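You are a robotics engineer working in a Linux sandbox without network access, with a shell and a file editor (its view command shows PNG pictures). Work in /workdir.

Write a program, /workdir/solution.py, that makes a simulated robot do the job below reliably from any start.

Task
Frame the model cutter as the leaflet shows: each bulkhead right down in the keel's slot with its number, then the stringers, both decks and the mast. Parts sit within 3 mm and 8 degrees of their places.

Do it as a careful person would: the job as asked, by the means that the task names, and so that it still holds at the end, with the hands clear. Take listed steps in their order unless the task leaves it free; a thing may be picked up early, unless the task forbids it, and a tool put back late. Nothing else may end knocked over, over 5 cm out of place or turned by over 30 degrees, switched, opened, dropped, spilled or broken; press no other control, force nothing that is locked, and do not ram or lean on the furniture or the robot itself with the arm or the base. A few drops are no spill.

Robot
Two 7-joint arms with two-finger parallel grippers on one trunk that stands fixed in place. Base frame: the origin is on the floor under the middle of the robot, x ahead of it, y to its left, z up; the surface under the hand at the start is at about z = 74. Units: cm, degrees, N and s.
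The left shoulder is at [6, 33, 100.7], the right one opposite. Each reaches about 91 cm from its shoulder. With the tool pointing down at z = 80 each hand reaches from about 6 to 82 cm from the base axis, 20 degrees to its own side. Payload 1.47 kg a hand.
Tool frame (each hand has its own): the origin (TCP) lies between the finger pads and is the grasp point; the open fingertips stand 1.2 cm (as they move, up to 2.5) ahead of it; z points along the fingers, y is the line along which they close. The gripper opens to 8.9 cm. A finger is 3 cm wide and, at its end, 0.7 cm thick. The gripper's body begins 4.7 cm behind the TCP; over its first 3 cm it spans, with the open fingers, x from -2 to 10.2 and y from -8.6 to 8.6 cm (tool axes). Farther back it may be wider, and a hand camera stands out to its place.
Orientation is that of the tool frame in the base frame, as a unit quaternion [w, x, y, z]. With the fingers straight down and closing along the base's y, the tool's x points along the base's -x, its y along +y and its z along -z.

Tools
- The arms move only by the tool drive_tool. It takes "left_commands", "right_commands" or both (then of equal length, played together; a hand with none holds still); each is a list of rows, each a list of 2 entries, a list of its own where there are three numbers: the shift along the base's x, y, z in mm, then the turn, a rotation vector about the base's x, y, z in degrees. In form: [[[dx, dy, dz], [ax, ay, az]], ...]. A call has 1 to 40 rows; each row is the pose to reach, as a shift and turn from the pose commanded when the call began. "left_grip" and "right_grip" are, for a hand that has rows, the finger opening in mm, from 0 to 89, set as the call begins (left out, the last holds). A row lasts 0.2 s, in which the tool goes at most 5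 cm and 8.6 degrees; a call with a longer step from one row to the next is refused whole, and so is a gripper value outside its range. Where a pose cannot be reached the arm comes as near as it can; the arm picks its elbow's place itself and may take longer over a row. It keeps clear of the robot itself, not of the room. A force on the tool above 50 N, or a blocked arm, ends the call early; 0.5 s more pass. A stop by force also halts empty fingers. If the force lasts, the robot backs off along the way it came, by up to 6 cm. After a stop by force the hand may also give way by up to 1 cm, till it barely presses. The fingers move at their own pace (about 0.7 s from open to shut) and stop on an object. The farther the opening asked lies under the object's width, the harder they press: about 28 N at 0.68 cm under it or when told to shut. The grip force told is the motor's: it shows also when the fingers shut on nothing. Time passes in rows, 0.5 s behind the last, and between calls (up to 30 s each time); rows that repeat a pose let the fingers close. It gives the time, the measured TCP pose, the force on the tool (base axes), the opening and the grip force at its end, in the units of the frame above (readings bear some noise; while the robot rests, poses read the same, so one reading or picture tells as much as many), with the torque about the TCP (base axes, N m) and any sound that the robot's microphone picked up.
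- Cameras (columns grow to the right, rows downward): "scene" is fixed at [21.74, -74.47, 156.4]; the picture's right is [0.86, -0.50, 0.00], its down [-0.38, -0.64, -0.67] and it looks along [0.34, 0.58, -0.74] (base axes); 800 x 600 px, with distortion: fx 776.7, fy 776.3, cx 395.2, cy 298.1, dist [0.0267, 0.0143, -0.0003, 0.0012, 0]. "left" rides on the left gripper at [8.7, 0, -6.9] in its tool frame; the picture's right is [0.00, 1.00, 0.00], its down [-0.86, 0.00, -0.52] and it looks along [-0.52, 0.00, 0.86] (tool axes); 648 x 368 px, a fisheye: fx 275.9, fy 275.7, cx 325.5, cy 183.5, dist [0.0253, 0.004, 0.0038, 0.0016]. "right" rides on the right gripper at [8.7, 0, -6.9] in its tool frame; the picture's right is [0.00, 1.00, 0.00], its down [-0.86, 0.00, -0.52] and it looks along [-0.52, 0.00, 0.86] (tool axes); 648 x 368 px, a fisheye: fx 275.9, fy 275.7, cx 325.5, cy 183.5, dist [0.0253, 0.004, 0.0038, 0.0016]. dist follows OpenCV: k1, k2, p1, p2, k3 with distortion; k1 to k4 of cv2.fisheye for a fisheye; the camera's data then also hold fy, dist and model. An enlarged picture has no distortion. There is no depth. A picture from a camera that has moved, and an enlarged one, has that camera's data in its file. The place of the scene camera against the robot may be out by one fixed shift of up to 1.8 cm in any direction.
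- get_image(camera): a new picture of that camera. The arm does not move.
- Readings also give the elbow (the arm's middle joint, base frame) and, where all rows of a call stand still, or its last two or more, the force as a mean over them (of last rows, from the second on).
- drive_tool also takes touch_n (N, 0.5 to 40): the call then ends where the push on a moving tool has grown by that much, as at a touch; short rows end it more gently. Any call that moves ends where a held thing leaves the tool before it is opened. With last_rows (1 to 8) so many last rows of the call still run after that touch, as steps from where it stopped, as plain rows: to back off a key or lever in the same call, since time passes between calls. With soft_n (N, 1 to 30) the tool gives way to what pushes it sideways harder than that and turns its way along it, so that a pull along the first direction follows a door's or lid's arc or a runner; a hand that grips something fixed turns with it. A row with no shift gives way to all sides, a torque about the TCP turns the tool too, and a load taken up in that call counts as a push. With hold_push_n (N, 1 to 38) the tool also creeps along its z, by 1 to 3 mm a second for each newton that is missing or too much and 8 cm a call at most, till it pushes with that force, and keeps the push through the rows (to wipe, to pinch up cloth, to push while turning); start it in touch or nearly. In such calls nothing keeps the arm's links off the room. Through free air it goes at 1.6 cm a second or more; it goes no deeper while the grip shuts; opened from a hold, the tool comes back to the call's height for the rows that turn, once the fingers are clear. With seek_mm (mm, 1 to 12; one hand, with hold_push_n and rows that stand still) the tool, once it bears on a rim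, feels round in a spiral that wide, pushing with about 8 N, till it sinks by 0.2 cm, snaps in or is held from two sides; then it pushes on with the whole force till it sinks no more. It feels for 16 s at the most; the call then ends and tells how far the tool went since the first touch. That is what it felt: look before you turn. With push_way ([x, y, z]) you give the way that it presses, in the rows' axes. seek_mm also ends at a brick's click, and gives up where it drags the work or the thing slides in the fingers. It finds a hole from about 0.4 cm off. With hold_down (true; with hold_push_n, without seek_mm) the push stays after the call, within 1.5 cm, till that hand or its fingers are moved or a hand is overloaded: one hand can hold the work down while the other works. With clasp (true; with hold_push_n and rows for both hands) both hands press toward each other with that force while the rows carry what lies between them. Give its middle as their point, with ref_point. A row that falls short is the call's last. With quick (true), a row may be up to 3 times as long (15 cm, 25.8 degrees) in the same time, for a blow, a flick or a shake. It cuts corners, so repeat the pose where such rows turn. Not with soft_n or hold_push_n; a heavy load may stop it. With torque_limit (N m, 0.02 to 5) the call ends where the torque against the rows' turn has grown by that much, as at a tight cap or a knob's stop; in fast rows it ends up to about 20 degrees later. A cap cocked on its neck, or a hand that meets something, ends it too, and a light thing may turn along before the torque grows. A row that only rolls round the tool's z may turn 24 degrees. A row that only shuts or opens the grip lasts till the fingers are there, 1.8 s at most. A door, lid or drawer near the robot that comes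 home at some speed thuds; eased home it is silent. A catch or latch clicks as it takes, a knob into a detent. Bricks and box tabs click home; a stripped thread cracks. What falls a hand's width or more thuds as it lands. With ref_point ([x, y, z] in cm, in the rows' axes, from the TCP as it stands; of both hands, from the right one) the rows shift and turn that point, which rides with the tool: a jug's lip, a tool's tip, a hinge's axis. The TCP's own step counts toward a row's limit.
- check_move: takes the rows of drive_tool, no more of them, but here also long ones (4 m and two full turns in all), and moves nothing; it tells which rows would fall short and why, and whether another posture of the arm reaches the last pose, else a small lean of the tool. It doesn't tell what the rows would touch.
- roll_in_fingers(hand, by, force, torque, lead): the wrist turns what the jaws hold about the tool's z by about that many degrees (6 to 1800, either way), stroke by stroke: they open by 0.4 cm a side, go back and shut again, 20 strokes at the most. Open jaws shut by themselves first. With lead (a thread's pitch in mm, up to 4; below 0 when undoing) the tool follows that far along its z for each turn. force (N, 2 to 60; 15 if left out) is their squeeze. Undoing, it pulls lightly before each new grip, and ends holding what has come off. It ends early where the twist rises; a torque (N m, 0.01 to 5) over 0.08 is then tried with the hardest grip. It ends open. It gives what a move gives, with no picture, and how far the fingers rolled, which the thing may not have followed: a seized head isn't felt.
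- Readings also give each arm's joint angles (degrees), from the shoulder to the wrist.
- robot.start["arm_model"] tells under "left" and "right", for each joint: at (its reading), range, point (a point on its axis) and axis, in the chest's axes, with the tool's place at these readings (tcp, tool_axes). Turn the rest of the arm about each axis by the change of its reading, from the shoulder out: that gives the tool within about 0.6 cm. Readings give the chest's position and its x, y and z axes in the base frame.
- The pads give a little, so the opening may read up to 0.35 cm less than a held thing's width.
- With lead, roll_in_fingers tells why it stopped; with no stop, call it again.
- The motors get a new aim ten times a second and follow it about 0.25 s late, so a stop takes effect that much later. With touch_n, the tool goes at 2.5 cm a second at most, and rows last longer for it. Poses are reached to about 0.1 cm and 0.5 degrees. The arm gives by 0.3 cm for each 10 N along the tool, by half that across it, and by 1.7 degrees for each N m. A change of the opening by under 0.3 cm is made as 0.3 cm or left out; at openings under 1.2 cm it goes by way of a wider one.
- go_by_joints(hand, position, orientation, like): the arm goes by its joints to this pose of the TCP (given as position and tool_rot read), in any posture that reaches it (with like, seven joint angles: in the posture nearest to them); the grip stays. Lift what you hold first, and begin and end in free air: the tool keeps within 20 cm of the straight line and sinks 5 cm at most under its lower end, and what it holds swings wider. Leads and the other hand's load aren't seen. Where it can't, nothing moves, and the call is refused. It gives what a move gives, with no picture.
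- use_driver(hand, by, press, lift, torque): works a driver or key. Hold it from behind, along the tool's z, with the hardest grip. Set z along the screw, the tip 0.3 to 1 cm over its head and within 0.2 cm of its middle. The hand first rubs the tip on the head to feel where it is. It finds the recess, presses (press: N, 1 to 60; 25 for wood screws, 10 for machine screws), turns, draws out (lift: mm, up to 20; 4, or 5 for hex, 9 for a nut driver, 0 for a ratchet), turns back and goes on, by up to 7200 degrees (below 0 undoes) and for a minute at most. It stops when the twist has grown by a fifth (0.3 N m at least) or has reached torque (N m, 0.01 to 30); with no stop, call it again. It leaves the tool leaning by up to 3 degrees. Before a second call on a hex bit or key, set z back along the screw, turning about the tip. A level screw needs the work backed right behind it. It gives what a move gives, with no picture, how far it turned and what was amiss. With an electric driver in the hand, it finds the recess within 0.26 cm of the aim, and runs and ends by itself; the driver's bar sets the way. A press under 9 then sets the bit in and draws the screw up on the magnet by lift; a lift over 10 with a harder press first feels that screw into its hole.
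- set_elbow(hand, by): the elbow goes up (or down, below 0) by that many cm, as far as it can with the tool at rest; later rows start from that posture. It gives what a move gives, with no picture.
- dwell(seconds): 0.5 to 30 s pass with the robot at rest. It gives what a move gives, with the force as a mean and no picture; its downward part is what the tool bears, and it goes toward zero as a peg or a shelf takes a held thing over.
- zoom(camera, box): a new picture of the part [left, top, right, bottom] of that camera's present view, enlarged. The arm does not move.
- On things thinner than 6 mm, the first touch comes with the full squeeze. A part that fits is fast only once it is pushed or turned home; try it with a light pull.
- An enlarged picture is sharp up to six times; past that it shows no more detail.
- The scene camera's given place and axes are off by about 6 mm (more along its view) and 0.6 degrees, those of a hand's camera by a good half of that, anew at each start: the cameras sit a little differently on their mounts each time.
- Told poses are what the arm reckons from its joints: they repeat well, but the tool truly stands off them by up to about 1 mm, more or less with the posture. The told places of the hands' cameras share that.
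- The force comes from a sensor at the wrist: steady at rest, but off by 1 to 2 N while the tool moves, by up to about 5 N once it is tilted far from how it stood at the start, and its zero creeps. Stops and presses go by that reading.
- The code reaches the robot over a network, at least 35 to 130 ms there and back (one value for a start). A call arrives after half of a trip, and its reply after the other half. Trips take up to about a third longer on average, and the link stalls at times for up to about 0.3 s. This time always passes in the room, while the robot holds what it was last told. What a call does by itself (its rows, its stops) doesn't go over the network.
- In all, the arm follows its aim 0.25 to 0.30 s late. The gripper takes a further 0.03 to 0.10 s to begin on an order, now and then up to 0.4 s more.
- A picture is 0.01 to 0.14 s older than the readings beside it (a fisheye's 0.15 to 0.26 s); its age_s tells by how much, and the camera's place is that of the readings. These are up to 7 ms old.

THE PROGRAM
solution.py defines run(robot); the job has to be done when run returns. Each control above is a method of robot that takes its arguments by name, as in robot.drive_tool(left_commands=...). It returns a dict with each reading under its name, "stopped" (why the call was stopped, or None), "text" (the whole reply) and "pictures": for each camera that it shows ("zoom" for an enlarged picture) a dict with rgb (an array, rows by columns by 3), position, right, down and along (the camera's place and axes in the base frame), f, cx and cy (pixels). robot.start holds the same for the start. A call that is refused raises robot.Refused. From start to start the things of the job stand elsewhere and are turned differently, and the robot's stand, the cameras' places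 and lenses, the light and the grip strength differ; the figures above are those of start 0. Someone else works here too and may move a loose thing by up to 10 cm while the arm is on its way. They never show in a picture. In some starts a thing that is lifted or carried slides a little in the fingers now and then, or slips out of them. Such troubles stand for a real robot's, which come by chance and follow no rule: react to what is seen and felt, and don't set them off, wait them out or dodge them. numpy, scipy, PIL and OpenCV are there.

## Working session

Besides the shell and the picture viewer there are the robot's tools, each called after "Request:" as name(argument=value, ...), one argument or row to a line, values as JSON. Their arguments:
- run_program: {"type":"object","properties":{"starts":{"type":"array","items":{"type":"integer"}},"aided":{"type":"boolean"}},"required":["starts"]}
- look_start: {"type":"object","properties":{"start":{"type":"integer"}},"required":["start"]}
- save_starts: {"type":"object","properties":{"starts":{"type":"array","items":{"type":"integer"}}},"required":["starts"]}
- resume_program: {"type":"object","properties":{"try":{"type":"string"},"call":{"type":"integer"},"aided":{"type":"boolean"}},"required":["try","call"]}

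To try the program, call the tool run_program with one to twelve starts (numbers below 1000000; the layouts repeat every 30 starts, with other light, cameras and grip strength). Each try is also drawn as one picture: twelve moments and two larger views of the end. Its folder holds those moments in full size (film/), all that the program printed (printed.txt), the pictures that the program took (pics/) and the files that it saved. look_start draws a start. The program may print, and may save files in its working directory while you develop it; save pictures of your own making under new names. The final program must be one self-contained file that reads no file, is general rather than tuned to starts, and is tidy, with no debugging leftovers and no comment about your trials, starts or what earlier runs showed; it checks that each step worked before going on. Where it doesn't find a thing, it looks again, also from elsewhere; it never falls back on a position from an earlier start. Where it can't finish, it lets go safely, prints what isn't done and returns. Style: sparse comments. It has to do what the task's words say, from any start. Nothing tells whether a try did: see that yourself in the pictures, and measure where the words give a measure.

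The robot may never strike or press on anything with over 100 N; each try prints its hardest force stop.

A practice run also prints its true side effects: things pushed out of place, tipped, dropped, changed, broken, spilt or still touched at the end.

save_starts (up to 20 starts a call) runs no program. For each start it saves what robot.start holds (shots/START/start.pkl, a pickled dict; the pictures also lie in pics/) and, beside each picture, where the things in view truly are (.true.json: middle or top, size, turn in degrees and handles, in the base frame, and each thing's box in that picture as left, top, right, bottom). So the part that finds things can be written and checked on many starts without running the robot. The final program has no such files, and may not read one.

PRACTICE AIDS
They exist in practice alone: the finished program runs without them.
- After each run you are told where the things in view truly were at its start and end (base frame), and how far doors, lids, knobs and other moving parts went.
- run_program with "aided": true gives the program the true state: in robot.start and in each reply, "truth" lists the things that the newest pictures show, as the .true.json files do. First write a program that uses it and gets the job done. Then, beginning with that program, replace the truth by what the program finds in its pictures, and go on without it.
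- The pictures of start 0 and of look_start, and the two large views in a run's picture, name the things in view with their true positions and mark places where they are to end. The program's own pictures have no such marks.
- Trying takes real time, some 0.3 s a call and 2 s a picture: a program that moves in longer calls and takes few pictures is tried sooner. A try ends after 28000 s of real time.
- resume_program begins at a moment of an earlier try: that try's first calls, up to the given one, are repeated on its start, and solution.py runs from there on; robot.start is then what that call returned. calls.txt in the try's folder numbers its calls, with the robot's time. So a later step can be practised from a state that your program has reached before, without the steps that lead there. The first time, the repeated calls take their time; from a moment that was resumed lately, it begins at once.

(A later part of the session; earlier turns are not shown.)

Request:
run_program(
  starts=[66,69,70,71,73,75,77,78,79,97,136,81],
)

```text
start 66: the program ran to its end; ended at 996 s after 500 calls; force stops 0; side effects: none; picture: runs/033_start66/film.png
truly, at the start (base frame, cm): cutter keel middle [61.8, -15.8, 78.6], turned -90.0 degrees; number one bulkhead middle [37.3, -14.1, 77.6], turned -85.0 degrees; number two bulkhead middle [46.9, -13.3, 78.1], turned -85.0 degrees; number three bulkhead middle [41.1, -2.0, 78.0], turned -85.0 degrees; number four bulkhead middle [43.1, -25.5, 78.0], turned -85.0 degrees; number five bulkhead middle [47.9, -25.1, 78.0], turned -85.0 degrees; number six bulkhead middle [36.3, -2.4, 78.0], turned -85.0 degrees; number seven bulkhead middle [45.9, -1.6, 77.9], turned -85.0 degrees; number eight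 bulkhead middle [38.3, -25.9, 78.1], turned -85.0 degrees; number nine bulkhead middle [42.1, -13.7, 77.5], turned -85.0 degrees; stringer middle [57.4, 14.5, 74.7], turned -155.0 degrees; stringer middle [60.5, -45.6, 74.7], turned -149.0 degrees; pointed fore deck middle [41.4, 14.6, 74.9], turned 0.0 degrees; blunt aft deck middle [44.5, -42.9, 74.9], turned -109.0 degrees; wooden mast middle [48.5, -32.2, 82.3], turned 95.0 degrees; mast middle [49.4, 24.8, 80.5], turned -90.0 degrees
truly, at the end (base frame, cm): cutter keel middle [61.8, -15.8, 78.6], turned -90.0 degrees; number one bulkhead middle [61.9, 0.2, 80.4], turned 180.0 degrees; number two bulkhead middle [61.9, -3.8, 80.4], turned -180.0 degrees; number three bulkhead middle [61.8, -7.8, 80.0], turned 180.0 degrees; number four bulkhead middle [61.8, -11.8, 80.0], turned 0.0 degrees; number five bulkhead middle [61.8, -15.8, 80.0], turned 0.0 degrees; number six bulkhead middle [61.8, -19.8, 80.0], turned 0.0 degrees; number seven bulkhead middle [61.8, -23.8, 80.0], turned 0.0 degrees; number eight bulkhead middle [61.8, -27.8, 80.5], turned 180.0 degrees; number nine bulkhead middle [61.8, -31.8, 80.4], turned 0.0 degrees; stringer middle [64.7, -15.8, 83.2], turned 90.0 degrees; stringer middle [59.1, -15.8, 83.2], turned -90.0 degrees; pointed fore deck middle [61.9, -0.9, 84.1], turned -90.0 degrees; blunt aft deck middle [61.8, -30.5, 84.1], turned -90.0 degrees; wooden mast middle [61.8, -13.7, 88.5], turned 180.0 degrees; funnel middle [41.3, 47.7, 76.7], turned 90.0 degrees
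the bulkhead 5 was not lifted: stopped in row 5 (right hand): the held thing left the tool; the commanded pose is now the measured one
the aft deck was not lifted: stopped in row 9 (right hand): the held thing left the tool; the commanded pose is now the measured one
the cutter is framed
110 pics 105 s cpu

start 69: the program ran to its end; ended at 1206 s after 616 calls; force stops 0; side effects: none; picture: runs/033_start69/film.png
truly, at the start (base frame, cm): cutter keel middle [57.6, -12.7, 78.6], turned -84.0 degrees; number one bulkhead middle [35.0, -10.7, 77.6], turned -90.0 degrees; number two bulkhead middle [44.6, -10.7, 78.1], turned -90.0 degrees; number three bulkhead middle [39.8, 1.1, 78.0], turned -90.0 degrees; number four bulkhead middle [39.8, -22.5, 78.0], turned -90.0 degrees; number five bulkhead middle [44.6, -22.5, 78.0], turned -90.0 degrees; number six bulkhead middle [35.0, 1.1, 78.0], turned -90.0 degrees; number seven bulkhead middle [44.6, 1.1, 77.9], turned -90.0 degrees; number eight bulkhead middle [35.0, -22.5, 78.1], turned -90.0 degrees; number nine bulkhead middle [39.8, -10.7, 77.5], turned -90.0 degrees; stringer middle [53.4, 18.3, 74.7], turned 16.0 degrees; stringer middle [54.0, -39.1, 74.7], turned -3.0 degrees; pointed fore deck middle [37.1, 14.9, 74.9], turned 107.0 degrees; blunt aft deck middle [36.7, -39.7, 74.9], turned -146.0 degrees; wooden mast middle [44.6, -29.7, 82.3], turned 90.0 degrees; bulkhead rack middle [39.8, -12.2, 75.7], turned -90.0 degrees
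truly, at the end (base frame, cm): cutter keel middle [57.6, -12.7, 78.6], turned -84.0 degrees; number one bulkhead middle [55.9, 3.3, 80.4], turned -173.0 degrees; number two bulkhead middle [56.3, -0.7, 80.4], turned -174.0 degrees; number three bulkhead middle [56.7, -4.7, 80.0], turned -174.0 degrees; number four bulkhead middle [57.1, -8.7, 80.0], turned 6.0 degrees; number five bulkhead middle [57.6, -12.7, 80.0], turned 6.0 degrees; number six bulkhead middle [58.0, -16.6, 80.0], turned 6.0 degrees; number seven bulkhead middle [58.4, -20.6, 80.0], turned 6.0 degrees; number eight bulkhead middle [58.9, -24.6, 80.5], turned -174.0 degrees; number nine bulkhead middle [59.3, -28.6, 80.4], turned 6.0 degrees; stringer middle [54.8, -12.9, 83.2], turned -84.0 degrees; stringer middle [60.4, -12.3, 83.2], turned -84.0 degrees; pointed fore deck middle [56.0, 2.1, 84.1], turned -84.0 degrees; blunt aft deck middle [59.2, -27.3, 84.1], turned -84.0 degrees; wooden mast middle [57.3, -10.7, 88.5], turned 171.0 degrees; funnel middle [36.3, 52.7, 76.7], turned 90.0 degrees
the cutter is framed
145 pics 112 s cpu

start 70: the program ran to its end; ended at 963 s after 477 calls; force stops 0; side effects: none; picture: runs/033_start70/film.png
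truly, at the start (base frame, cm): cutter keel middle [56.9, -9.9, 78.6], turned -92.0 degrees; number one bulkhead middle [31.2, -10.9, 77.6], turned -97.0 degrees; number two bulkhead middle [40.7, -12.0, 78.1], turned -97.0 degrees; number three bulkhead middle [37.4, 0.3, 78.0], turned -97.0 degrees; number four bulkhead middle [34.5, -23.2, 78.0], turned -97.0 degrees; number five bulkhead middle [39.3, -23.7, 78.0], turned -97.0 degrees; number six bulkhead middle [32.6, 0.9, 78.0], turned -97.0 degrees; number seven bulkhead middle [42.1, -0.3, 77.9], turned -97.0 degrees; number eight bulkhead middle [29.7, -22.6, 78.1], turned -97.0 degrees; number nine bulkhead middle [35.9, -11.4, 77.5], turned -97.0 degrees; stringer middle [55.4, 21.4, 74.7], turned 26.0 degrees; stringer middle [63.3, -41.9, 74.7], turned -175.0 degrees; pointed fore deck middle [39.2, 16.2, 74.9], turned -120.0 degrees; blunt aft deck middle [39.4, -39.5, 74.9], turned 112.0 degrees; wooden mast middle [38.4, -30.9, 82.3], turned 83.0 degrees; mast middle [44.4, 29.8, 80.5], turned -90.0 degrees
truly, at the end (base frame, cm): cutter keel middle [56.9, -9.9, 78.6], turned -92.0 degrees; number one bulkhead middle [57.4, 6.1, 80.4], turned -2.0 degrees; number two bulkhead middle [57.3, 2.0, 80.4], turned -2.0 degrees; number three bulkhead middle [57.2, -1.9, 80.0], turned 179.0 degrees; number four bulkhead middle [57.0, -5.9, 80.0], turned -1.0 degrees; number five bulkhead middle [56.9, -9.9, 80.0], turned -1.0 degrees; number six bulkhead middle [56.8, -13.9, 80.0], turned 178.0 degrees; number seven bulkhead middle [56.6, -17.9, 80.0], turned 179.0 degrees; number eight bulkhead middle [56.5, -21.9, 80.5], turned -2.0 degrees; number nine bulkhead middle [56.4, -25.9, 80.4], turned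 178.0 degrees; stringer middle [54.1, -9.9, 83.2], turned 88.0 degrees; stringer middle [59.7, -9.9, 83.2], turned -92.0 degrees; pointed fore deck middle [57.4, 4.9, 84.1], turned -92.0 degrees; blunt aft deck middle [56.4, -24.6, 84.1], turned -92.0 degrees; wooden mast middle [56.9, -7.9, 88.5], turned -167.0 degrees; funnel middle [36.3, 52.7, 76.7], turned 90.0 degrees
the bulkhead 9 was not as it had been
the cutter is framed
105 pics 78 s cpu

start 71: the program ran to its end; ended at 880 s after 424 calls; force stops 0; side effects: none; picture: runs/033_start71/film.png
truly, at the start (base frame, cm): cutter keel middle [61.8, -12.2, 78.6], turned -96.0 degrees; number one bulkhead middle [35.2, -10.2, 77.6], turned -97.0 degrees; number two bulkhead middle [44.8, -11.3, 78.1], turned -97.0 degrees; number three bulkhead middle [41.4, 1.0, 78.0], turned -97.0 degrees; number four bulkhead middle [38.7, -22.5, 78.0], turned -97.0 degrees; number five bulkhead middle [43.4, -23.0, 78.0], turned -97.0 degrees; number six bulkhead middle [36.6, 1.5, 78.0], turned -97.0 degrees; number seven bulkhead middle [46.1, 0.4, 77.9], turned -97.0 degrees; number eight bulkhead middle [33.9, -21.9, 78.1], turned -97.0 degrees; number nine bulkhead middle [40.0, -10.8, 77.5], turned -97.0 degrees; stringer middle [58.1, 15.4, 74.7], turned 6.0 degrees; stringer middle [68.5, -40.3, 74.7], turned 1.0 degrees; pointed fore deck middle [38.7, 16.7, 74.9], turned 154.0 degrees; blunt aft deck middle [40.4, -38.6, 74.9], turned 99.0 degrees; wooden mast middle [42.6, -30.2, 82.3], turned 83.0 degrees; mast middle [49.4, 29.8, 80.5], turned -90.0 degrees
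truly, at the end (base frame, cm): cutter keel middle [61.8, -12.2, 78.6], turned -96.0 degrees; number one bulkhead middle [63.6, 3.7, 80.4], turned 174.0 degrees; number two bulkhead middle [63.1, -0.3, 80.4], turned 174.0 degrees; number three bulkhead middle [62.7, -4.2, 80.0], turned 173.0 degrees; number four bulkhead middle [62.3, -8.2, 80.0], turned -7.0 degrees; number five bulkhead middle [61.8, -12.2, 80.0], turned -7.0 degrees; number six bulkhead middle [61.4, -16.2, 80.0], turned 173.0 degrees; number seven bulkhead middle [60.9, -20.2, 80.0], turned 174.0 degrees; number eight bulkhead middle [60.5, -24.1, 80.5], turned -6.0 degrees; number nine bulkhead middle [60.1, -28.1, 80.4], turned -6.0 degrees; stringer middle [64.6, -12.4, 83.2], turned 84.0 degrees; stringer middle [59.0, -11.9, 83.2], turned -97.0 degrees; pointed fore deck middle [63.4, 2.6, 84.1], turned -96.0 degrees; blunt aft deck middle [60.2, -26.8, 84.1], turned -96.0 degrees; wooden mast middle [62.0, -10.2, 88.5], turned 174.0 degrees; safety goggles middle [15.0, -65.0, 98.7], turned -180.0 degrees
the cutter is framed
87 pics 61 s cpu

start 73: the program ran to its end; ended at 970 s after 494 calls; force stops 0; side effects: none; picture: runs/033_start73/film.png
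truly, at the start (base frame, cm): cutter keel middle [57.7, -8.3, 78.6], turned 89.0 degrees; number one bulkhead middle [31.8, -11.8, 77.6], turned -80.0 degrees; number two bulkhead middle [41.3, -10.1, 78.1], turned -80.0 degrees; number three bulkhead middle [34.4, 0.6, 78.0], turned -80.0 degrees; number four bulkhead middle [38.6, -22.6, 78.0], turned -80.0 degrees; number five bulkhead middle [43.4, -21.7, 78.0], turned -80.0 degrees; number six bulkhead middle [29.7, -0.2, 78.0], turned -80.0 degrees; number seven bulkhead middle [39.2, 1.5, 77.9], turned -80.0 degrees; number eight bulkhead middle [33.9, -23.5, 78.1], turned -80.0 degrees; number nine bulkhead middle [36.5, -11.0, 77.5], turned -80.0 degrees; stringer middle [50.6, 21.4, 74.7], turned -161.0 degrees; stringer middle [48.5, -39.7, 74.7], turned -160.0 degrees; pointed fore deck middle [33.6, 22.3, 74.9], turned 165.0 degrees; blunt aft deck middle [31.5, -38.2, 74.9], turned -76.0 degrees; wooden mast middle [44.6, -28.8, 82.3], turned 100.0 degrees; mast middle [44.4, 29.8, 80.5], turned -90.0 degrees
truly, at the end (base frame, cm): cutter keel middle [57.7, -8.3, 78.6], turned 89.0 degrees; number one bulkhead middle [57.3, -24.3, 80.4], turned 178.0 degrees; number two bulkhead middle [57.4, -20.3, 80.4], turned -2.0 degrees; number three bulkhead middle [57.5, -16.3, 80.0], turned 179.0 degrees; number four bulkhead middle [57.6, -12.2, 80.0], turned -1.0 degrees; number five bulkhead middle [57.7, -8.2, 80.0], turned -1.0 degrees; number six bulkhead middle [57.8, -4.2, 80.0], turned 179.0 degrees; number seven bulkhead middle [57.9, -0.3, 80.0], turned 179.0 degrees; number eight bulkhead middle [58.0, 3.7, 80.5], turned -1.0 degrees; number nine bulkhead middle [58.1, 7.7, 80.4], turned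 -2.0 degrees; stringer middle [54.9, -8.4, 83.2], turned -91.0 degrees; stringer middle [60.5, -8.4, 83.2], turned 89.0 degrees; pointed fore deck middle [57.3, -23.2, 84.1], turned 88.0 degrees; blunt aft deck middle [58.1, 6.4, 84.1], turned 89.0 degrees; wooden mast middle [57.7, -10.1, 88.5], turned -168.0 degrees; funnel middle [36.3, 52.7, 76.7], turned 90.0 degrees
the cutter is framed
113 pics 83 s cpu

start 75: the program ran to its end; ended at 926 s after 443 calls; force stops 0; side effects: none; picture: runs/033_start75/film.png
truly, at the start (base frame, cm): cutter keel middle [57.2, -12.2, 78.6], turned -95.0 degrees; number one bulkhead middle [31.1, -14.8, 77.6], turned -91.0 degrees; number two bulkhead middle [40.7, -15.0, 78.1], turned -91.0 degrees; number three bulkhead middle [36.2, -3.1, 78.0], turned -91.0 degrees; number four bulkhead middle [35.6, -26.7, 78.0], turned -91.0 degrees; number five bulkhead middle [40.4, -26.8, 78.0], turned -91.0 degrees; number six bulkhead middle [31.4, -3.0, 78.0], turned -91.0 degrees; number seven bulkhead middle [41.0, -3.2, 77.9], turned -91.0 degrees; number eight bulkhead middle [30.8, -26.6, 78.1], turned -91.0 degrees; number nine bulkhead middle [35.9, -14.9, 77.5], turned -91.0 degrees; stringer middle [60.0, 18.9, 74.7], turned 9.0 degrees; stringer middle [59.6, -40.5, 74.7], turned 1.0 degrees; pointed fore deck middle [38.2, 11.6, 74.9], turned 147.0 degrees; blunt aft deck middle [34.5, -42.8, 74.9], turned 3.0 degrees; wooden mast middle [40.3, -34.0, 82.3], turned 89.0 degrees; mast middle [44.4, 29.8, 80.5], turned -90.0 degrees
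truly, at the end (base frame, cm): cutter keel middle [57.2, -12.2, 78.6], turned -95.0 degrees; number one bulkhead middle [58.6, 3.8, 80.4], turned -5.0 degrees; number two bulkhead middle [58.3, -0.2, 80.4], turned -5.0 degrees; number three bulkhead middle [57.9, -4.2, 80.0], turned 175.0 degrees; number four bulkhead middle [57.6, -8.2, 80.0], turned -5.0 degrees; number five bulkhead middle [57.2, -12.2, 80.0], turned -5.0 degrees; number six bulkhead middle [56.9, -16.1, 80.0], turned 175.0 degrees; number seven bulkhead middle [56.5, -20.1, 80.0], turned 174.0 degrees; number eight bulkhead middle [56.2, -24.1, 80.5], turned -5.0 degrees; number nine bulkhead middle [55.8, -28.1, 80.4], turned 175.0 degrees; stringer middle [60.0, -12.3, 83.2], turned -95.0 degrees; stringer middle [54.5, -11.9, 83.2], turned -95.0 degrees; pointed fore deck middle [58.6, 2.6, 84.1], turned -95.0 degrees; blunt aft deck middle [56.0, -26.8, 84.1], turned -95.0 degrees; wooden mast middle [57.4, -10.2, 88.5], turned 175.0 degrees; funnel middle [36.3, 52.7, 76.7], turned 90.0 degrees
the cutter is framed
96 pics 68 s cpu

start 77: the program ran to its end; ended at 952 s after 475 calls; force stops 0; side effects: none; picture: runs/033_start77/film.png
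truly, at the start (base frame, cm): cutter keel middle [61.9, -11.6, 78.6], turned -86.0 degrees; number one bulkhead middle [35.0, -10.1, 77.6], turned -90.0 degrees; number two bulkhead middle [44.6, -10.1, 78.1], turned -90.0 degrees; number three bulkhead middle [39.8, 1.7, 78.0], turned -90.0 degrees; number four bulkhead middle [39.8, -21.9, 78.0], turned -90.0 degrees; number five bulkhead middle [44.6, -21.9, 78.0], turned -90.0 degrees; number six bulkhead middle [35.0, 1.7, 78.0], turned -90.0 degrees; number seven bulkhead middle [44.6, 1.7, 77.9], turned -90.0 degrees; number eight bulkhead middle [35.0, -21.9, 78.1], turned -90.0 degrees; number nine bulkhead middle [39.8, -10.1, 77.5], turned -90.0 degrees; stringer middle [71.2, 15.8, 74.7], turned 167.0 degrees; stringer middle [56.3, -40.2, 74.7], turned 14.0 degrees; pointed fore deck middle [40.3, 17.0, 74.9], turned -6.0 degrees; blunt aft deck middle [38.2, -39.4, 74.9], turned 0.0 degrees; wooden mast middle [44.6, -29.1, 82.3], turned 90.0 degrees; mast middle [49.4, 29.8, 80.5], turned -90.0 degrees
truly, at the end (base frame, cm): cutter keel middle [61.9, -11.6, 78.6], turned -86.0 degrees; number one bulkhead middle [61.0, 4.4, 80.4], turned -177.0 degrees; number two bulkhead middle [61.2, 0.4, 80.4], turned -177.0 degrees; number three bulkhead middle [61.5, -3.6, 80.0], turned -176.0 degrees; number four bulkhead middle [61.7, -7.6, 80.0], turned 4.0 degrees; number five bulkhead middle [62.0, -11.6, 80.0], turned 4.0 degrees; number six bulkhead middle [62.2, -15.6, 80.0], turned -176.0 degrees; number seven bulkhead middle [62.5, -19.6, 80.0], turned 4.0 degrees; number eight bulkhead middle [62.7, -23.6, 80.5], turned -176.0 degrees; number nine bulkhead middle [63.0, -27.5, 80.4], turned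 3.0 degrees; stringer middle [59.2, -11.8, 83.2], turned 93.0 degrees; stringer middle [64.8, -11.4, 83.2], turned 94.0 degrees; pointed fore deck middle [61.0, 3.3, 84.1], turned -86.0 degrees; blunt aft deck middle [62.9, -26.3, 84.1], turned -87.0 degrees; wooden mast middle [61.8, -9.6, 88.5], turned -178.0 degrees; safety goggles middle [15.0, -65.0, 98.7], turned -180.0 degrees
the right arm did not get to its goal
the cutter is framed
104 pics 79 s cpu

start 78: the program ran to its end; ended at 1042 s after 486 calls; force stops 0; side effects: none; picture: runs/033_start78/film.png
truly, at the start (base frame, cm): cutter keel middle [70.0, -10.8, 78.6], turned -89.0 degrees; number one bulkhead middle [44.9, -9.1, 77.6], turned -95.0 degrees; number two bulkhead middle [54.4, -10.0, 78.1], turned -95.0 degrees; number three bulkhead middle [50.7, 2.2, 78.0], turned -95.0 degrees; number four bulkhead middle [48.6, -21.3, 78.0], turned -95.0 degrees; number five bulkhead middle [53.4, -21.7, 78.0], turned -95.0 degrees; number six bulkhead middle [45.9, 2.6, 78.0], turned -95.0 degrees; number seven bulkhead middle [55.5, 1.8, 77.9], turned -95.0 degrees; number eight bulkhead middle [43.8, -20.9, 78.1], turned -95.0 degrees; number nine bulkhead middle [49.6, -9.5, 77.5], turned -95.0 degrees; stringer middle [60.0, 17.8, 74.7], turned 160.0 degrees; stringer middle [61.2, -39.2, 74.7], turned -27.0 degrees; pointed fore deck middle [43.8, 15.2, 74.9], turned -118.0 degrees; blunt aft deck middle [43.8, -36.2, 74.9], turned -89.0 degrees; wooden mast middle [52.7, -28.9, 82.3], turned 85.0 degrees; bulkhead rack middle [49.5, -11.0, 75.7], turned -95.0 degrees
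truly, at the end (base frame, cm): cutter keel middle [70.0, -10.8, 78.6], turned -89.0 degrees; number one bulkhead middle [69.6, 5.1, 80.4], turned -179.0 degrees; number two bulkhead middle [69.7, 1.1, 80.4], turned -178.0 degrees; number three bulkhead middle [69.8, -2.8, 80.0], turned -179.0 degrees; number four bulkhead middle [69.9, -6.8, 80.0], turned 1.0 degrees; number five bulkhead middle [70.0, -10.9, 80.0], turned 1.0 degrees; number six bulkhead middle [70.1, -14.8, 80.0], turned -179.0 degrees; number seven bulkhead middle [70.2, -18.8, 80.0], turned 1.0 degrees; number eight bulkhead middle [70.3, -22.8, 80.5], turned -179.0 degrees; number nine bulkhead middle [70.4, -26.8, 80.4], turned 1.0 degrees; stringer middle [67.3, -10.8, 83.2], turned -89.0 degrees; stringer middle [72.9, -10.8, 83.2], turned -89.0 degrees; pointed fore deck middle [69.7, 4.1, 84.1], turned -88.0 degrees; blunt aft deck middle [70.4, -25.5, 84.1], turned -89.0 degrees; wooden mast middle [70.0, -8.8, 88.5], turned 91.0 degrees; safety goggles middle [20.0, -65.0, 98.7], turned -180.0 degrees
the second stringer was not as it had been
the cutter is framed
106 pics 101 s cpu

start 79: the program ran to its end; ended at 857 s after 441 calls; force stops 0; side effects: none; picture: runs/033_start79/film.png
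truly, at the start (base frame, cm): cutter keel middle [62.4, -9.3, 78.6], turned -87.0 degrees; number one bulkhead middle [38.3, -10.1, 77.6], turned -90.0 degrees; number two bulkhead middle [47.9, -10.1, 78.1], turned -90.0 degrees; number three bulkhead middle [43.1, 1.7, 78.0], turned -90.0 degrees; number four bulkhead middle [43.2, -21.9, 78.0], turned -90.0 degrees; number five bulkhead middle [48.0, -21.9, 78.0], turned -90.0 degrees; number six bulkhead middle [38.3, 1.7, 78.0], turned -90.0 degrees; number seven bulkhead middle [47.9, 1.7, 77.9], turned -90.0 degrees; number eight bulkhead middle [38.4, -21.9, 78.1], turned -90.0 degrees; number nine bulkhead middle [43.1, -10.1, 77.5], turned -90.0 degrees; stringer middle [54.7, 19.1, 74.7], turned -6.0 degrees; stringer middle [65.0, -39.7, 74.7], turned 173.0 degrees; pointed fore deck middle [39.2, 13.1, 74.9], turned -175.0 degrees; blunt aft deck middle [48.4, -38.3, 74.9], turned 169.0 degrees; wooden mast middle [48.0, -29.1, 82.3], turned 90.0 degrees; mast middle [49.4, 29.8, 80.5], turned -90.0 degrees
truly, at the end (base frame, cm): cutter keel middle [62.4, -9.3, 78.6], turned -87.0 degrees; number one bulkhead middle [61.4, 6.7, 80.4], turned 4.0 degrees; number two bulkhead middle [61.7, 2.6, 80.4], turned 4.0 degrees; number three bulkhead middle [61.9, -1.3, 80.0], turned -176.0 degrees; number four bulkhead middle [62.1, -5.3, 80.0], turned 3.0 degrees; number five bulkhead middle [62.4, -9.4, 80.0], turned 3.0 degrees; number six bulkhead middle [62.6, -13.3, 80.0], turned -177.0 degrees; number seven bulkhead middle [62.9, -17.3, 80.0], turned 3.0 degrees; number eight bulkhead middle [63.1, -21.3, 80.5], turned -177.0 degrees; number nine bulkhead middle [63.3, -25.3, 80.4], turned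 -176.0 degrees; stringer middle [65.2, -9.2, 83.2], turned -86.0 degrees; stringer middle [59.6, -9.6, 83.2], turned -86.0 degrees; pointed fore deck middle [61.4, 5.5, 84.1], turned -86.0 degrees; blunt aft deck middle [63.3, -24.0, 84.1], turned -86.0 degrees; wooden mast middle [62.3, -7.4, 88.5], turned -177.0 degrees; safety goggles middle [15.0, -65.0, 98.7], turned -180.0 degrees
the cutter is framed
96 pics 66 s cpu

start 97: the program ran to its end; ended at 926 s after 452 calls; force stops 0; side effects: none; picture: runs/033_start97/film.png
truly, at the start (base frame, cm): cutter keel middle [57.8, -21.7, 78.6], turned -90.0 degrees; number one bulkhead middle [34.8, -20.8, 77.6], turned -91.0 degrees; number two bulkhead middle [44.4, -21.0, 78.1], turned -91.0 degrees; number three bulkhead middle [39.9, -9.1, 78.0], turned -91.0 degrees; number four bulkhead middle [39.4, -32.7, 78.0], turned -91.0 degrees; number five bulkhead middle [44.2, -32.8, 78.0], turned -91.0 degrees; number six bulkhead middle [35.1, -9.0, 78.0], turned -91.0 degrees; number seven bulkhead middle [44.7, -9.2, 77.9], turned -91.0 degrees; number eight bulkhead middle [34.6, -32.6, 78.1], turned -91.0 degrees; number nine bulkhead middle [39.6, -20.9, 77.5], turned -91.0 degrees; stringer middle [53.2, 11.3, 74.7], turned 169.0 degrees; stringer middle [63.9, -47.1, 74.7], turned 9.0 degrees; pointed fore deck middle [35.3, 4.6, 74.9], turned 28.0 degrees; blunt aft deck middle [37.5, -52.4, 74.9], turned -82.0 degrees; wooden mast middle [44.0, -40.0, 82.3], turned 89.0 degrees; mast middle [44.4, 19.8, 80.5], turned -90.0 degrees
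truly, at the end (base frame, cm): cutter keel middle [57.8, -21.7, 78.6], turned -90.0 degrees; number one bulkhead middle [58.0, -5.7, 80.4], turned 179.0 degrees; number two bulkhead middle [58.0, -9.7, 80.5], turned 180.0 degrees; number three bulkhead middle [57.9, -13.7, 80.0], turned 179.0 degrees; number four bulkhead middle [57.9, -17.7, 80.0], turned -1.0 degrees; number five bulkhead middle [57.9, -21.7, 80.0], turned -1.0 degrees; number six bulkhead middle [57.8, -25.7, 80.0], turned -1.0 degrees; number seven bulkhead middle [57.8, -29.7, 80.0], turned -1.0 degrees; number eight bulkhead middle [57.8, -33.7, 80.5], turned 180.0 degrees; number nine bulkhead middle [57.7, -37.7, 80.4], turned -1.0 degrees; stringer middle [60.7, -21.8, 83.2], turned 90.0 degrees; stringer middle [55.1, -21.6, 83.2], turned 90.0 degrees; pointed fore deck middle [58.0, -6.7, 84.1], turned -91.0 degrees; blunt aft deck middle [57.8, -36.4, 84.1], turned -90.0 degrees; wooden mast middle [57.8, -19.7, 88.5], turned 180.0 degrees; funnel middle [36.3, 42.7, 76.7], turned 90.0 degrees
the second stringer was not as it had been
the cutter is framed
100 pics 77 s cpu

start 136: the program ran to its end; ended at 954 s after 473 calls; force stops 0; side effects: none; picture: runs/033_start136/film.png
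truly, at the start (base frame, cm): cutter keel middle [51.6, -16.7, 78.6], turned -88.0 degrees; number one bulkhead middle [25.9, -14.5, 77.6], turned -92.0 degrees; number two bulkhead middle [35.5, -14.9, 78.1], turned -92.0 degrees; number three bulkhead middle [31.1, -2.9, 78.0], turned -92.0 degrees; number four bulkhead middle [30.3, -26.5, 78.0], turned -92.0 degrees; number five bulkhead middle [35.1, -26.7, 78.0], turned -92.0 degrees; number six bulkhead middle [26.3, -2.8, 78.0], turned -92.0 degrees; number seven bulkhead middle [35.8, -3.1, 77.9], turned -92.0 degrees; number eight bulkhead middle [25.5, -26.3, 78.1], turned -92.0 degrees; number nine bulkhead middle [30.7, -14.7, 77.5], turned -92.0 degrees; stringer middle [42.0, 17.0, 74.7], turned -11.0 degrees; stringer middle [49.4, -44.2, 74.7], turned 0.0 degrees; pointed fore deck middle [26.5, 12.4, 74.9], turned -174.0 degrees; blunt aft deck middle [27.0, -41.2, 74.9], turned -97.0 degrees; wooden mast middle [34.8, -33.8, 82.3], turned 88.0 degrees; mast middle [39.4, 24.8, 80.5], turned -90.0 degrees
truly, at the end (base frame, cm): cutter keel middle [51.6, -16.7, 78.6], turned -88.0 degrees; number one bulkhead middle [51.0, -0.7, 80.4], turned -178.0 degrees; number two bulkhead middle [51.1, -4.7, 80.4], turned -178.0 degrees; number three bulkhead middle [51.3, -8.7, 80.0], turned -178.0 degrees; number four bulkhead middle [51.5, -12.7, 80.0], turned 2.0 degrees; number five bulkhead middle [51.6, -16.7, 80.0], turned 2.0 degrees; number six bulkhead middle [51.8, -20.7, 80.0], turned 2.0 degrees; number seven bulkhead middle [52.0, -24.7, 80.0], turned 2.0 degrees; number eight bulkhead middle [52.1, -28.7, 80.5], turned -178.0 degrees; number nine bulkhead middle [52.3, -32.7, 80.4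], turned 2.0 degrees; stringer middle [48.9, -16.8, 83.2], turned -88.0 degrees; stringer middle [54.5, -16.6, 83.2], turned -88.0 degrees; pointed fore deck middle [51.0, -1.8, 84.1], turned -88.0 degrees; blunt aft deck middle [52.3, -31.4, 84.1], turned -88.0 degrees; wooden mast middle [51.5, -14.7, 88.5], turned -178.0 degrees; funnel middle [31.3, 47.7, 76.7], turned 90.0 degrees
the second stringer was not as it had been
the cutter is framed
104 pics 82 s cpu

start 81: the program ran to its end; ended at 974 s after 479 calls; force stops 0; side effects: none; picture: runs/033_start81/film.png
truly, at the start (base frame, cm): cutter keel middle [50.0, -15.9, 78.6], turned -91.0 degrees; number one bulkhead middle [26.3, -16.0, 77.6], turned -84.0 degrees; number two bulkhead middle [35.9, -14.9, 78.1], turned -84.0 degrees; number three bulkhead middle [29.8, -3.7, 78.0], turned -84.0 degrees; number four bulkhead middle [32.4, -27.2, 78.0], turned -84.0 degrees; number five bulkhead middle [37.2, -26.6, 78.0], turned -84.0 degrees; number six bulkhead middle [25.0, -4.3, 78.0], turned -84.0 degrees; number seven bulkhead middle [34.6, -3.2, 77.9], turned -84.0 degrees; number eight bulkhead middle [27.7, -27.7, 78.1], turned -84.0 degrees; number nine bulkhead middle [31.1, -15.4, 77.5], turned -84.0 degrees; stringer middle [45.9, 14.0, 74.7], turned -39.0 degrees; stringer middle [47.0, -44.6, 74.7], turned 30.0 degrees; pointed fore deck middle [28.6, 15.4, 74.9], turned 123.0 degrees; blunt aft deck middle [28.1, -44.5, 74.9], turned -113.0 degrees; wooden mast middle [38.0, -33.8, 82.3], turned 96.0 degrees; mast middle [44.2, 24.8, 80.5], turned -90.0 degrees
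truly, at the end (base frame, cm): cutter keel middle [50.0, -15.9, 78.6], turned -91.0 degrees; number one bulkhead middle [50.2, 0.1, 80.4], turned 180.0 degrees; number two bulkhead middle [50.1, -3.9, 80.4], turned 179.0 degrees; number three bulkhead middle [50.1, -7.9, 80.0], turned 179.0 degrees; number four bulkhead middle [50.0, -11.9, 80.0], turned -1.0 degrees; number five bulkhead middle [50.0, -15.9, 80.0], turned -1.0 degrees; number six bulkhead middle [49.9, -19.9, 80.0], turned 179.0 degrees; number seven bulkhead middle [49.9, -23.9, 80.0], turned -1.0 degrees; number eight bulkhead middle [49.8, -27.9, 80.5], turned 179.0 degrees; number nine bulkhead middle [49.8, -32.0, 80.4], turned -1.0 degrees; stringer middle [47.2, -15.9, 83.2], turned -91.0 degrees; stringer middle [52.8, -16.0, 83.2], turned -91.0 degrees; pointed fore deck middle [50.2, -1.0, 84.1], turned -91.0 degrees; blunt aft deck middle [49.8, -30.6, 84.1], turned -91.0 degrees; wooden mast middle [50.2, -14.0, 88.5], turned 179.0 degrees; funnel middle [31.3, 47.7, 76.7], turned 90.0 degrees
the first stringer was not as it had been
the cutter is framed
109 pics 85 s cpu
```

```bash
cd /workdir; ls; ls runs | tail -30; cat dev/final.sh; wc -l src/*.py
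```

```text
dev
old
pics
runs
shots
solution.py
src
start0
031_start48
031_start54
031_start61
031_start64
031_start67
031_start82
032_start112
032_start42
032_start55
032_start60
032_start62
032_start63
032_start65
032_start68
032_start74
032_start84
032_start91
032_start94
033_start136
033_start66
033_start69
033_start70
033_start71
033_start73
033_start75
033_start77
033_start78
033_start79
033_start81
033_start97
cd /workdir && cat src/*.py | grep -v '# dev$' > ${1:-solution.py} && python3 dev/lint.py ${1:-solution.py}
   261 src/a_geom.py
   113 src/b_models.py
   448 src/c_view.py
   195 src/d_arm.py
   206 src/e_things.py
   173 src/f_bench.py
   254 src/g_survey.py
   136 src/h_plan.py
   158 src/h_push.py
   391 src/i_build.py
  2335 total
```

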